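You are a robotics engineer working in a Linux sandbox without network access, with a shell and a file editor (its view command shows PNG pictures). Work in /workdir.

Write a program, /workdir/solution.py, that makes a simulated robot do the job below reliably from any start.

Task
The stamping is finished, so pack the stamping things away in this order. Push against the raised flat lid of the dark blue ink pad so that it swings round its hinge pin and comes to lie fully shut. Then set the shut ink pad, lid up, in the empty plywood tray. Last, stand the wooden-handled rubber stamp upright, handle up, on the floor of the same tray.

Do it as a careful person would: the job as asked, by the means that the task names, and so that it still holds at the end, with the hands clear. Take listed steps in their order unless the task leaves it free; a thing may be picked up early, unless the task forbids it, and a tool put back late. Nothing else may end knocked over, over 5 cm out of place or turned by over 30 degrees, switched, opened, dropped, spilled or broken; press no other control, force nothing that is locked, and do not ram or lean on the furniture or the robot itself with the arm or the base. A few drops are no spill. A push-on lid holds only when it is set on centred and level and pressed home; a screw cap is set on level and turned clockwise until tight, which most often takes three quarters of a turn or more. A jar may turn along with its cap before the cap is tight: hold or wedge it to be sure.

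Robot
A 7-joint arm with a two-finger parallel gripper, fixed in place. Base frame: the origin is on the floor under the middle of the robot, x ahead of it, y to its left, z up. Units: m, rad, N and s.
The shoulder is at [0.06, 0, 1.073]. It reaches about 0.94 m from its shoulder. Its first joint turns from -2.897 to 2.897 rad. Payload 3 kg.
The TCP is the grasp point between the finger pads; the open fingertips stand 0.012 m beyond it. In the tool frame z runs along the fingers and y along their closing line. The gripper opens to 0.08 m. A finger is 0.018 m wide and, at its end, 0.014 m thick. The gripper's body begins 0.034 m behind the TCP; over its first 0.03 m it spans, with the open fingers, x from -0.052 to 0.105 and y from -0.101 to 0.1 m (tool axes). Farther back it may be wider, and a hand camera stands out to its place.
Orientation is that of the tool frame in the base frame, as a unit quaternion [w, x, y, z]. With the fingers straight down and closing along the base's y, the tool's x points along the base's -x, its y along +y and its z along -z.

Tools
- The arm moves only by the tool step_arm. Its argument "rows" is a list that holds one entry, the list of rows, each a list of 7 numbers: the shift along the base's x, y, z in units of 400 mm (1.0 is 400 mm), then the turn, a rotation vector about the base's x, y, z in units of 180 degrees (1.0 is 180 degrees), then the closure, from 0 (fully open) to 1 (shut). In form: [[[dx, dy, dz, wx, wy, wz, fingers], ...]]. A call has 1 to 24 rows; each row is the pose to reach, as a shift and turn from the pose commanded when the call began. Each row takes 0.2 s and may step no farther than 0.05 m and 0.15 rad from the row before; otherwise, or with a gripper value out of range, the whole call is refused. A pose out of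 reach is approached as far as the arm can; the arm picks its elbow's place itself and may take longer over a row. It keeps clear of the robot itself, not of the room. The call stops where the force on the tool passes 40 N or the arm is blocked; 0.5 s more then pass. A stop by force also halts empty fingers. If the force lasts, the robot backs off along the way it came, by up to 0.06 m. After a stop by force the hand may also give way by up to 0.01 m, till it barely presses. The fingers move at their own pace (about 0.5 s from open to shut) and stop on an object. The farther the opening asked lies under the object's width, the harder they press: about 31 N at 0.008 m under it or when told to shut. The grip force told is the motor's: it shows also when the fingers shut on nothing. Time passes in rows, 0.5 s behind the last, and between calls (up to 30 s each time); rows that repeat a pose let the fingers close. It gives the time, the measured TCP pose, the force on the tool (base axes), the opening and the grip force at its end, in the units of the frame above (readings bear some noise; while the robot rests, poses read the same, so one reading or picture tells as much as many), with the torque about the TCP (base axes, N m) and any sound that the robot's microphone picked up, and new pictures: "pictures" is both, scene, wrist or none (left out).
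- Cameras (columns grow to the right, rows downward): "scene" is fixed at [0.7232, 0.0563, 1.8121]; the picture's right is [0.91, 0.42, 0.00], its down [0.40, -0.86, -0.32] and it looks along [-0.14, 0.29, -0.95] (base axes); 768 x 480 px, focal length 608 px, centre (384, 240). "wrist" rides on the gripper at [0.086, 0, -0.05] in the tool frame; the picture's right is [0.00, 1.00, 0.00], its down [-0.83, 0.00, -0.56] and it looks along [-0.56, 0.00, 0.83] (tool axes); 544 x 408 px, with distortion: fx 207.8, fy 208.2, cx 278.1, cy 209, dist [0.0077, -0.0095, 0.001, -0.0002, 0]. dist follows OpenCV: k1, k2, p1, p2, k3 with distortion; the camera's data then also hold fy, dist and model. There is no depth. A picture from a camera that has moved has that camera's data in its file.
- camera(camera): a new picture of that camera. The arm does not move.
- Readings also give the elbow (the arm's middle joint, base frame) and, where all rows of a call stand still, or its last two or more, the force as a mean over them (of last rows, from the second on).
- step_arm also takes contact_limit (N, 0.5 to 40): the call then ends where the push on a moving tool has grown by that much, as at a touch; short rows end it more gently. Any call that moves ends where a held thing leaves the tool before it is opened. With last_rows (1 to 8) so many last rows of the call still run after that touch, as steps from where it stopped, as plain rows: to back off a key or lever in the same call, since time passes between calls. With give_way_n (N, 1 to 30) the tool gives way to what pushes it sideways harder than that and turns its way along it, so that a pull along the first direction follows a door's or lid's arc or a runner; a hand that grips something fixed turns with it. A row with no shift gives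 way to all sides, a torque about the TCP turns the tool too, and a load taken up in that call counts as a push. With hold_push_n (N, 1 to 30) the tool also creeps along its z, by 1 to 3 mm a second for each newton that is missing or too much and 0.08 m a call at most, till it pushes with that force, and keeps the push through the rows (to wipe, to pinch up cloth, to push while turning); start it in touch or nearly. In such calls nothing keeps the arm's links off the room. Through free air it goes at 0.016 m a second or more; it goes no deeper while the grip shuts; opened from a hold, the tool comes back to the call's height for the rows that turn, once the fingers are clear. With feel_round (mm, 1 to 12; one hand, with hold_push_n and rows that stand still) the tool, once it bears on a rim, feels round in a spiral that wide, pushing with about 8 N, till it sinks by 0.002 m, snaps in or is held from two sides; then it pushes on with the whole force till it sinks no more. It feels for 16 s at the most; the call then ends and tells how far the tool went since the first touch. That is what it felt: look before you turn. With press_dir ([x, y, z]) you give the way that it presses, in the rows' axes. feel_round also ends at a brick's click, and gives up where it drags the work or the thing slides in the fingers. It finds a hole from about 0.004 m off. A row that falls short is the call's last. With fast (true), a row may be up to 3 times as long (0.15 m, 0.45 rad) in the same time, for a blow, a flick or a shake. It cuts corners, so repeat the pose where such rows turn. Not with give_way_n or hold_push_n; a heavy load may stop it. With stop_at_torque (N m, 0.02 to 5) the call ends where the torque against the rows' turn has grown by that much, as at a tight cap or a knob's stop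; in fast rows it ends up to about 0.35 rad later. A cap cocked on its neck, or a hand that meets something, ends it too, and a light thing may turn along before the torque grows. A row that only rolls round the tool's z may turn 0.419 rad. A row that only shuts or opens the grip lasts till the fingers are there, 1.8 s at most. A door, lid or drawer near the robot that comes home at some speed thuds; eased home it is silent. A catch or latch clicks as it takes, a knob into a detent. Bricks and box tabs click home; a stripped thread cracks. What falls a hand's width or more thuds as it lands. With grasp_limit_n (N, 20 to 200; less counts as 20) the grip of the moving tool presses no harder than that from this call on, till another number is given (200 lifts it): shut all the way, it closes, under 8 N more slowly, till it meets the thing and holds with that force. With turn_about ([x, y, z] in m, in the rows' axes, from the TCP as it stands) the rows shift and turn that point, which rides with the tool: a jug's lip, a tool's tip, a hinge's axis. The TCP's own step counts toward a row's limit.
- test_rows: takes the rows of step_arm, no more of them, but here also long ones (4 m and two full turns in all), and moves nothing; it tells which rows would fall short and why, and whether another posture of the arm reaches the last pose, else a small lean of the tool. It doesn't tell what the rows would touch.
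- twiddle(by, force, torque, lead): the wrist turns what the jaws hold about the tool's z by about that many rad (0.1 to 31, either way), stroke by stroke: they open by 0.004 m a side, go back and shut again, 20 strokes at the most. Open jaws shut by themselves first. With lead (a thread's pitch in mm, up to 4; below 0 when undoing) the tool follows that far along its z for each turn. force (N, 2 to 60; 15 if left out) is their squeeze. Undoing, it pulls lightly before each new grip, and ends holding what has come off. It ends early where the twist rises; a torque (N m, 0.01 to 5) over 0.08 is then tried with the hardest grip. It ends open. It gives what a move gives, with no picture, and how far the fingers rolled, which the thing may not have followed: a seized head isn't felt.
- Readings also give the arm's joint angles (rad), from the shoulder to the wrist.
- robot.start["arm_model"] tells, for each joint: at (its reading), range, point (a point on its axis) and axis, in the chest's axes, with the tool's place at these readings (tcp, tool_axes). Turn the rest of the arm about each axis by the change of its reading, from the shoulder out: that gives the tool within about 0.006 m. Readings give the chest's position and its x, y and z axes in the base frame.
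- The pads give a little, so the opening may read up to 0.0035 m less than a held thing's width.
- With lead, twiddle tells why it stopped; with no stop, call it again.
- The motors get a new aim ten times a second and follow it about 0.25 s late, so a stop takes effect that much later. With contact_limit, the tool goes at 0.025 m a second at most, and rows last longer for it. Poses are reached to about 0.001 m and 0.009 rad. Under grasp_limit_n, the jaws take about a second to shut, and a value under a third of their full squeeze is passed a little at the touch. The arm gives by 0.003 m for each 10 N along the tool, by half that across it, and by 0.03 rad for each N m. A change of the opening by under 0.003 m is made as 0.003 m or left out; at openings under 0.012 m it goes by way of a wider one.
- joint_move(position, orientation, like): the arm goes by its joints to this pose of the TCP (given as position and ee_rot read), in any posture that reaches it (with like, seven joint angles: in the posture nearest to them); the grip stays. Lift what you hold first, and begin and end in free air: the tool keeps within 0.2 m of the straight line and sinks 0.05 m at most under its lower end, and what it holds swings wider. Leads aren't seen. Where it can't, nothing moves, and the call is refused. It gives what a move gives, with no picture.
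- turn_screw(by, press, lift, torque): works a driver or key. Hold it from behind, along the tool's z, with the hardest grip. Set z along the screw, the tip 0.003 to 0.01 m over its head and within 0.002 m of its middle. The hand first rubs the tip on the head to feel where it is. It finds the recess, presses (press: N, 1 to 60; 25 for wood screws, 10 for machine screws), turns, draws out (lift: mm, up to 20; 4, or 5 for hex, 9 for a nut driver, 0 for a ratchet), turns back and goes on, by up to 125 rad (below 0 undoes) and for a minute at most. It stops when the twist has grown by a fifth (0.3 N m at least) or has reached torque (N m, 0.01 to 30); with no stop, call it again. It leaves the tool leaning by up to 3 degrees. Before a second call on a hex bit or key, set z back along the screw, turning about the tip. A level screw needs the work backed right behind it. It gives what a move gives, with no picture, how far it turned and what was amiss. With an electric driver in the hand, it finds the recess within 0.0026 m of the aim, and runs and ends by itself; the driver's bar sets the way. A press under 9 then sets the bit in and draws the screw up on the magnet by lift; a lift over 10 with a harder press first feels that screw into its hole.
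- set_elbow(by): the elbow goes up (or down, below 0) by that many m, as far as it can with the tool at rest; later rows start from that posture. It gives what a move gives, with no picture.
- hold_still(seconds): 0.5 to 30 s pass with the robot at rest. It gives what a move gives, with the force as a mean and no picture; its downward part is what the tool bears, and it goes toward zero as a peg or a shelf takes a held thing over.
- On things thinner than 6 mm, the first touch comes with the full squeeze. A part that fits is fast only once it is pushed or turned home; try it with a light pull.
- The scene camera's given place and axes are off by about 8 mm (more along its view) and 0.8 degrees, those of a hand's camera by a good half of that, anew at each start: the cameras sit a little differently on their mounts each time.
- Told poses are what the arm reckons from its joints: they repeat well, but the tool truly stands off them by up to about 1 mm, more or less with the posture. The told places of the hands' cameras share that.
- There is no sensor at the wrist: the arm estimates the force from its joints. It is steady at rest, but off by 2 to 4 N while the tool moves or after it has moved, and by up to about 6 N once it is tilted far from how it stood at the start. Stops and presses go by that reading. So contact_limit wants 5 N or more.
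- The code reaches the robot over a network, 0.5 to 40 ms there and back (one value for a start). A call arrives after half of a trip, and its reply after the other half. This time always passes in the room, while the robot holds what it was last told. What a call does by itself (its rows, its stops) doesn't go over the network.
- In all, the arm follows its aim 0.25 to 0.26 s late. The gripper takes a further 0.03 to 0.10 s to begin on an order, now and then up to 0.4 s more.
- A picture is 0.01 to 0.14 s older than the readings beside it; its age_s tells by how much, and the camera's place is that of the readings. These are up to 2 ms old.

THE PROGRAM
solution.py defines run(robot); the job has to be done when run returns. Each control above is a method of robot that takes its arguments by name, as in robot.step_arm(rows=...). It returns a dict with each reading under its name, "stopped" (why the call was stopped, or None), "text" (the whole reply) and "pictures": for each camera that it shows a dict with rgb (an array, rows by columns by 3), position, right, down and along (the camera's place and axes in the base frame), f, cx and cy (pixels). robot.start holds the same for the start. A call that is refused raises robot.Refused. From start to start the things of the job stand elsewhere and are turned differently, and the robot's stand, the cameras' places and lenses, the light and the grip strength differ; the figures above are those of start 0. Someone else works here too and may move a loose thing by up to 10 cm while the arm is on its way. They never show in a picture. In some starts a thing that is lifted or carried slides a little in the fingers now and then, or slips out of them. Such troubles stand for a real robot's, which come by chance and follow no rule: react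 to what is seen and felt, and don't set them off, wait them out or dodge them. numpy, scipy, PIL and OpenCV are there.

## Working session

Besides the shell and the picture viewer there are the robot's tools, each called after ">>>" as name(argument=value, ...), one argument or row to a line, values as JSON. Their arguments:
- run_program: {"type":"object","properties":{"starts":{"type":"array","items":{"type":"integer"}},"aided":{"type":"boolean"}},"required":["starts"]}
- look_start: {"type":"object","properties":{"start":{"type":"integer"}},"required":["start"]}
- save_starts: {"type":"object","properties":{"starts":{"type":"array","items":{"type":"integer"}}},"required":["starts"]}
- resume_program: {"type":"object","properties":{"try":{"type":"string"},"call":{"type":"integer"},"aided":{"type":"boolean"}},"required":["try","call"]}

Start 0 reads:
t: 0.0
position: [0.4211, -0.1209, 1.0057]
ee_rot: [0.0, -0.001, 1.0, -0.001]
contact_force: [0.0, 0.0, 0.0]
moment: [0.0, 0.0, 0.0]
width: 0.08
finger_force: 0.0
joint angles: [-0.129, -0.433, -0.197, 2.688, -0.108, 0.881, -0.239]
elbow: [-0.001, -0.009, 1.3938]
chest position: [-0.0001, -0.0001, 1.0731]
chest axes: [[1.0, 0.0004, 0.0], [-0.0004, 1.0, 0.0], [0.0, 0.0, 1.0]]
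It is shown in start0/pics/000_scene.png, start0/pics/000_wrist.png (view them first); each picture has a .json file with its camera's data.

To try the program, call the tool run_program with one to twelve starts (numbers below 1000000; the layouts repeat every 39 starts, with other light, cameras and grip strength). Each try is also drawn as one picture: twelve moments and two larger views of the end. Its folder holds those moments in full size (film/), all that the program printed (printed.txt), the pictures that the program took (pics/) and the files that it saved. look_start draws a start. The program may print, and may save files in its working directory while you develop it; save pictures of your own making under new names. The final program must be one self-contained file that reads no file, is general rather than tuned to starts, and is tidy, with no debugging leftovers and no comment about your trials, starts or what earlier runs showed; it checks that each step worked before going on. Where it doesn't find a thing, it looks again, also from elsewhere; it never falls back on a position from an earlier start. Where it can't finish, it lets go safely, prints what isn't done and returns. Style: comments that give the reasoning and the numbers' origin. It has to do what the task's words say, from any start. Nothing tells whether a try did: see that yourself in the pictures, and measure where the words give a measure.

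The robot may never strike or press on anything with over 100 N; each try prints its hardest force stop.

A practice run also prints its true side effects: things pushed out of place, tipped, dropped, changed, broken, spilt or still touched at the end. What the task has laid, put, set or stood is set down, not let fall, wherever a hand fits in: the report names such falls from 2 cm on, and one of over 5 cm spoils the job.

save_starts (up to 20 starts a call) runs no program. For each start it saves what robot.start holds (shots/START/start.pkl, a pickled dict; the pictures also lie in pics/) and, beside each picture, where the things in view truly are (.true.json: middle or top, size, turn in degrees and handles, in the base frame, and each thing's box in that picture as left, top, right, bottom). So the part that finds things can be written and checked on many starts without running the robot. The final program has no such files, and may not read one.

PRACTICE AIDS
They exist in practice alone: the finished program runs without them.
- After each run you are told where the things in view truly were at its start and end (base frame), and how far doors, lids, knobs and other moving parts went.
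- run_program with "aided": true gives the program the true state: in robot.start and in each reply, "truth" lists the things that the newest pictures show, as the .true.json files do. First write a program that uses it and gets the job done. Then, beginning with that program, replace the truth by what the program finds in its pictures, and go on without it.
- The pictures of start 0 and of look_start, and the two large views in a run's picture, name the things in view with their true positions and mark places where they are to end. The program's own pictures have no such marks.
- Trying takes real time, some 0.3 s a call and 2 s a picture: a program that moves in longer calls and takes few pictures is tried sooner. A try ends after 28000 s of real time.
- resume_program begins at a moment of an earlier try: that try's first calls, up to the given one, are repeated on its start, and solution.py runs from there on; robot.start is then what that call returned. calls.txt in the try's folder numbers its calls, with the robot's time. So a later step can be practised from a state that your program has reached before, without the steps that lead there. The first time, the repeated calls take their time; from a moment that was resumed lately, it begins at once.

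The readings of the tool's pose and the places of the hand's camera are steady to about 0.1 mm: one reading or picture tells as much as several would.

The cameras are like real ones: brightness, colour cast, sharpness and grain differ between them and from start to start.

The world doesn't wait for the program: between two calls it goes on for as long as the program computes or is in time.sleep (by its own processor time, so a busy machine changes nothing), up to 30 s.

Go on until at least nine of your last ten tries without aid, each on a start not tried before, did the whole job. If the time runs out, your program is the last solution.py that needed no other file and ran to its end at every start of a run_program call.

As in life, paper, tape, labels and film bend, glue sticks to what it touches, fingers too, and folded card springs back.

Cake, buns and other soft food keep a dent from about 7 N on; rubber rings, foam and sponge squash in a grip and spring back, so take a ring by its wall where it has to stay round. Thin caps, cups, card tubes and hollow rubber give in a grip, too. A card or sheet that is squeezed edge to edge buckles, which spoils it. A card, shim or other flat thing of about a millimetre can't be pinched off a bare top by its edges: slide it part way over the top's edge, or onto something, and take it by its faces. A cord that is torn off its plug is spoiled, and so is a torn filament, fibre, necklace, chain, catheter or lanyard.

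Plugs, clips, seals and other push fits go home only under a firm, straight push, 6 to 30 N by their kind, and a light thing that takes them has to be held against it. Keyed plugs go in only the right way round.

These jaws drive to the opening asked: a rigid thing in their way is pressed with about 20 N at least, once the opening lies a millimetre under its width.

```bash
cd /workdir; ls -laR . | head -50; cat start0/pics/*.json; nproc; python3 -c "import cv2,scipy,numpy;print(cv2.__version__,scipy.__version__,numpy.__version__)"
```

```text
.:
total 16
drwxr-xr-x  4 agent agent 4096 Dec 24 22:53 .
drwxr-xr-x 22 root  root  4096 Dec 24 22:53 ..
drwxr-xr-x  2 agent agent 4096 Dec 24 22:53 pics
drwxr-xr-x  3 agent agent 4096 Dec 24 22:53 start0

./pics:
total 8
drwxr-xr-x 2 agent agent 4096 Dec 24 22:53 .
drwxr-xr-x 4 agent agent 4096 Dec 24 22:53 ..

./start0:
total 12
drwxr-xr-x 3 agent agent 4096 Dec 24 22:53 .
drwxr-xr-x 4 agent agent 4096 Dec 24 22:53 ..
drwxr-xr-x 2 agent agent 4096 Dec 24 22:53 pics

./start0/pics:
total 820
drwxr-xr-x 2 agent agent   4096 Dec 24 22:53 .
drwxr-xr-x 3 agent agent   4096 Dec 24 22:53 ..
-rw-r--r-- 1 agent agent    197 Jan  1  1970 000_scene.json
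-rw-r--r-- 1 agent agent 584400 Jan  1  1970 000_scene.png
-rw-r--r-- 1 agent agent    273 Jan  1  1970 000_wrist.json
-rw-r--r-- 1 agent agent 233972 Jan  1  1970 000_wrist.png
{"position": [0.7232, 0.0563, 1.8121], "right": [0.9053, 0.4247, 0.0], "down": [0.4021, -0.8571, -0.3219], "along": [-0.1367, 0.2914, -0.9468], "f": 607.7, "cx": 384.0, "cy": 240.0, "age_s": 0.079}{"position": [0.3341, -0.1212, 1.0558], "right": [-0.0013, 1.0, -0.0002], "down": [0.8271, 0.0012, 0.562], "along": [0.562, 0.0005, -0.8271], "f": 207.8, "cx": 278.1, "cy": 209.0, "fy": 208.2, "dist": [0.0077, -0.0095, 0.001, -0.0002, 0], "model": "radial", "age_s": 0.021}2
4.12.0 1.16.1 2.3.5
```

View /workdir/start0/pics/000_scene.png

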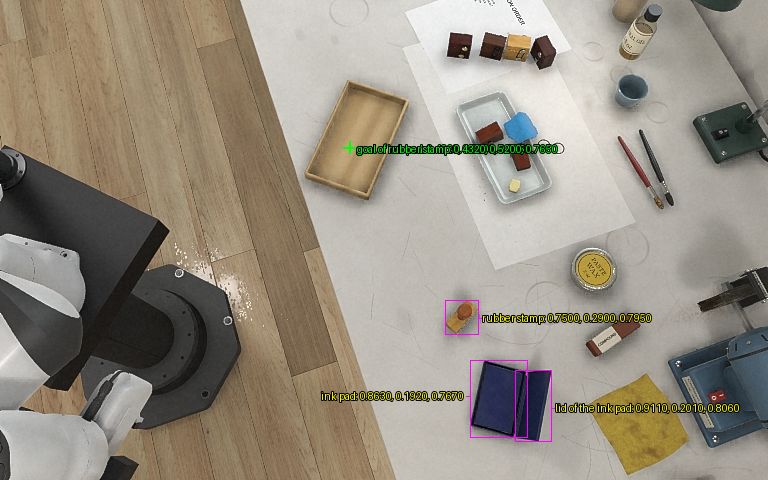

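View /workdir/start0/pics/000_wrist.png

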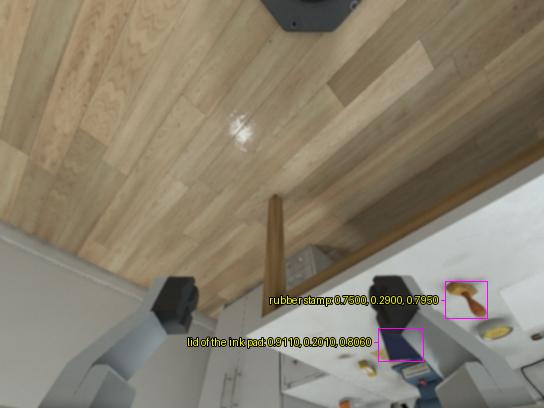

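>>> save_starts(
  starts=[0,1,2,3,4,5,6,7,8,9,10,11,12,13,14,15,16,17,18,19],
)

```text
shots/0: start.pkl, pics/000_scene.true.json, pics/000_wrist.true.json
shots/1: start.pkl, pics/000_scene.true.json, pics/000_wrist.true.json
shots/2: start.pkl, pics/000_scene.true.json, pics/000_wrist.true.json
shots/3: start.pkl, pics/000_scene.true.json, pics/000_wrist.true.json
shots/4: start.pkl, pics/000_scene.true.json, pics/000_wrist.true.json
shots/5: start.pkl, pics/000_scene.true.json, pics/000_wrist.true.json
shots/6: start.pkl, pics/000_scene.true.json, pics/000_wrist.true.json
shots/7: start.pkl, pics/000_scene.true.json, pics/000_wrist.true.json
shots/8: start.pkl, pics/000_scene.true.json, pics/000_wrist.true.json
shots/9: start.pkl, pics/000_scene.true.json, pics/000_wrist.true.json
shots/10: start.pkl, pics/000_scene.true.json, pics/000_wrist.true.json
shots/11: start.pkl, pics/000_scene.true.json, pics/000_wrist.true.json
shots/12: start.pkl, pics/000_scene.true.json, pics/000_wrist.true.json
shots/13: start.pkl, pics/000_scene.true.json, pics/000_wrist.true.json
shots/14: start.pkl, pics/000_scene.true.json, pics/000_wrist.true.json
shots/15: start.pkl, pics/000_scene.true.json, pics/000_wrist.true.json
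shots/16: start.pkl, pics/000_scene.true.json, pics/000_wrist.true.json
shots/17: start.pkl, pics/000_scene.true.json, pics/000_wrist.true.json
shots/18: start.pkl, pics/000_scene.true.json, pics/000_wrist.true.json
shots/19: start.pkl, pics/000_scene.true.json, pics/000_wrist.true.json
```

>>> save_starts(
  starts=[20,21,22,23,24,25,26,27,28,29,30,31,32,33,34,35,36,37,38,39],
)

```text
shots/20: start.pkl, pics/000_scene.true.json, pics/000_wrist.true.json
shots/21: start.pkl, pics/000_scene.true.json, pics/000_wrist.true.json
shots/22: start.pkl, pics/000_scene.true.json, pics/000_wrist.true.json
shots/23: start.pkl, pics/000_scene.true.json, pics/000_wrist.true.json
shots/24: start.pkl, pics/000_scene.true.json, pics/000_wrist.true.json
shots/25: start.pkl, pics/000_scene.true.json, pics/000_wrist.true.json
shots/26: start.pkl, pics/000_scene.true.json, pics/000_wrist.true.json
shots/27: start.pkl, pics/000_scene.true.json, pics/000_wrist.true.json
shots/28: start.pkl, pics/000_scene.true.json, pics/000_wrist.true.json
shots/29: start.pkl, pics/000_scene.true.json, pics/000_wrist.true.json
shots/30: start.pkl, pics/000_scene.true.json, pics/000_wrist.true.json
shots/31: start.pkl, pics/000_scene.true.json, pics/000_wrist.true.json
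shots/32: start.pkl, pics/000_scene.true.json, pics/000_wrist.true.json
shots/33: start.pkl, pics/000_scene.true.json, pics/000_wrist.true.json
shots/34: start.pkl, pics/000_scene.true.json, pics/000_wrist.true.json
shots/35: start.pkl, pics/000_scene.true.json, pics/000_wrist.true.json
shots/36: start.pkl, pics/000_scene.true.json, pics/000_wrist.true.json
shots/37: start.pkl, pics/000_scene.true.json, pics/000_wrist.true.json
shots/38: start.pkl, pics/000_scene.true.json, pics/000_wrist.true.json
shots/39: start.pkl, pics/000_scene.true.json, pics/000_wrist.true.json
```

```bash
cd /workdir; ls -R shots/0; cat shots/0/pics/*.true.json; python3 -c "
import pickle
s=pickle.load(open('shots/0/start.pkl','rb'))
for k,v in s.items():
    if k=='pictures':
        for c,p in v.items(): print(c,{a:(b.shape if hasattr(b,'shape') else b) for a,b in p.items()})
    else: print(k,repr(v))
"
```

```text
shots/0:
pics
start.pkl

shots/0/pics:
000_scene.json
000_scene.png
000_scene.true.json
000_wrist.json
000_wrist.png
000_wrist.true.json
{"time_s": 0.0, "things": [{"name": "lid of the ink pad", "centre": [0.911, 0.201, 0.806], "handles": [[0.919, 0.202, 0.841]], "moves": "turns", "axis": [-0.19, 0.98, 0.0], "pivot": [0.898, 0.198, 0.772], "now": 105.0, "shut_open": [0.0, 180.0], "box": [515, 370, 551, 441]}, {"name": "ink pad", "centre": [0.863, 0.192, 0.767], "size": [0.11, 0.076, 0.014], "yaw": -79.0, "tilt": 0, "foot_top_z": [0.76, 0.774], "box": [470, 360, 527, 437]}, {"name": "plywood tray", "top": [0.432, 0.52, 0.765], "size": [0.2, 0.112], "yaw": 95.0}, {"name": "rubber stamp", "centre": [0.75, 0.29, 0.795], "size": [0.058, 0.026, 0.07], "yaw": 73.0, "tilt": 0, "foot_top_z": [0.76, 0.83], "box": [445, 300, 478, 334]}]}{"time_s": 0.0, "things": [{"name": "lid of the ink pad",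 "centre": [0.911, 0.201, 0.806], "handles": [[0.919, 0.202, 0.841]], "moves": "turns", "axis": [-0.19, 0.98, 0.0], "pivot": [0.898, 0.198, 0.772], "now": 105.0, "shut_open": [0.0, 180.0], "box": [378, 328, 423, 361]}, {"name": "ink pad", "centre": [0.863, 0.192, 0.767], "size": [0.11, 0.076, 0.014], "yaw": -79.0, "tilt": 0, "foot_top_z": [0.76, 0.774]}, {"name": "plywood tray", "top": [0.432, 0.52, 0.765], "size": [0.2, 0.112], "yaw": 95.0}, {"name": "rubber stamp", "centre": [0.75, 0.29, 0.795], "size": [0.058, 0.026, 0.07], "yaw": 73.0, "tilt": 0, "foot_top_z": [0.76, 0.83], "box": [445, 281, 487, 318]}]}stopped None
text 't: 0.0\nposition: [0.4211, -0.1209, 1.0057]\nee_rot: [0.0, -0.001, 1.0, -0.001]\ncontact_force: [0.0, 0.0, 0.0]\nmoment: [0.0, 0.0, 0.0]\nwidth: 0.08\nfinger_force: 0.0\njoint angles: [-0.129, -0.433, -0.197, 2.688, -0.108, 0.881, -0.239]\nelbow: [-0.001, -0.009, 1.3938]\nchest position: [-0.0001, -0.0001, 1.0731]\nchest axes: [[1.0, 0.0004, 0.0], [-0.0004, 1.0, 0.0], [0.0, 0.0, 1.0]]'
t 0.0
position [0.4211, -0.1209, 1.0057]
ee_rot [0.0, -0.001, 1.0, -0.001]
contact_force [0.0, 0.0, 0.0]
moment [0.0, 0.0, 0.0]
width 0.08
finger_force 0.0
joint angles [-0.129, -0.433, -0.197, 2.688, -0.108, 0.881, -0.239]
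elbow [-0.001, -0.009, 1.3938]
chest position [-0.0001, -0.0001, 1.0731]
chest axes [[1.0, 0.0004, 0.0], [-0.0004, 1.0, 0.0], [0.0, 0.0, 1.0]]
scene {'position': (3,), 'right': (3,), 'down': (3,), 'along': (3,), 'f': 607.7, 'cx': 384.0, 'cy': 240.0, 'age_s': 0.079, 'rgb': (480, 768, 3)}
wrist {'position': (3,), 'right': (3,), 'down': (3,), 'along': (3,), 'f': 207.8, 'cx': 278.1, 'cy': 209.0, 'fy': 208.2, 'dist': (5,), 'model': 'radial', 'age_s': 0.021, 'rgb': (408, 544, 3)}
arm_model {'at': [-0.12846, -0.43267, -0.19809, 2.68868, -0.10891, 0.88069, -0.23963], 'range': [[-2.86234, 2.86234], [-1.72788, 1.72788], [-2.86234, 2.86234], [0.10472, 3.03687], [-2.86234, 2.86234], [-0.57596, 3.12414], [-3.64774, 2.07694]], 'point': [[0.06, 0.0, 0.0], [0.06, 0.0, 0.0], [-0.0714, 0.017, 0.2869], [-0.0007, -0.0085, 0.3208], [0.3356, -0.1, 0.1397], [0.3356, -0.1, 0.1397], [0.4211, -0.121, 0.0327]], 'axis': [[0.0, 0.0, 1.0], [0.1281, 0.9918, 0.0], [-0.4159, 0.0537, 0.9078], [0.3028, 0.9495, 0.0825], [0.7492, -0.1836, -0.6364], [0.2369, 0.9715, -0.0014], [-0.0001, -0.0014, -1.0]], 'slides': [False, False, False, False, False, False, False], 'tcp': [0.4211, -0.1212, -0.0673], 'tool_axes': [[-1.0, -0.0005, 0.0001], [-0.0005, 1.0, -0.0014], [-0.0001, -0.0014, -1.0]]}
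```

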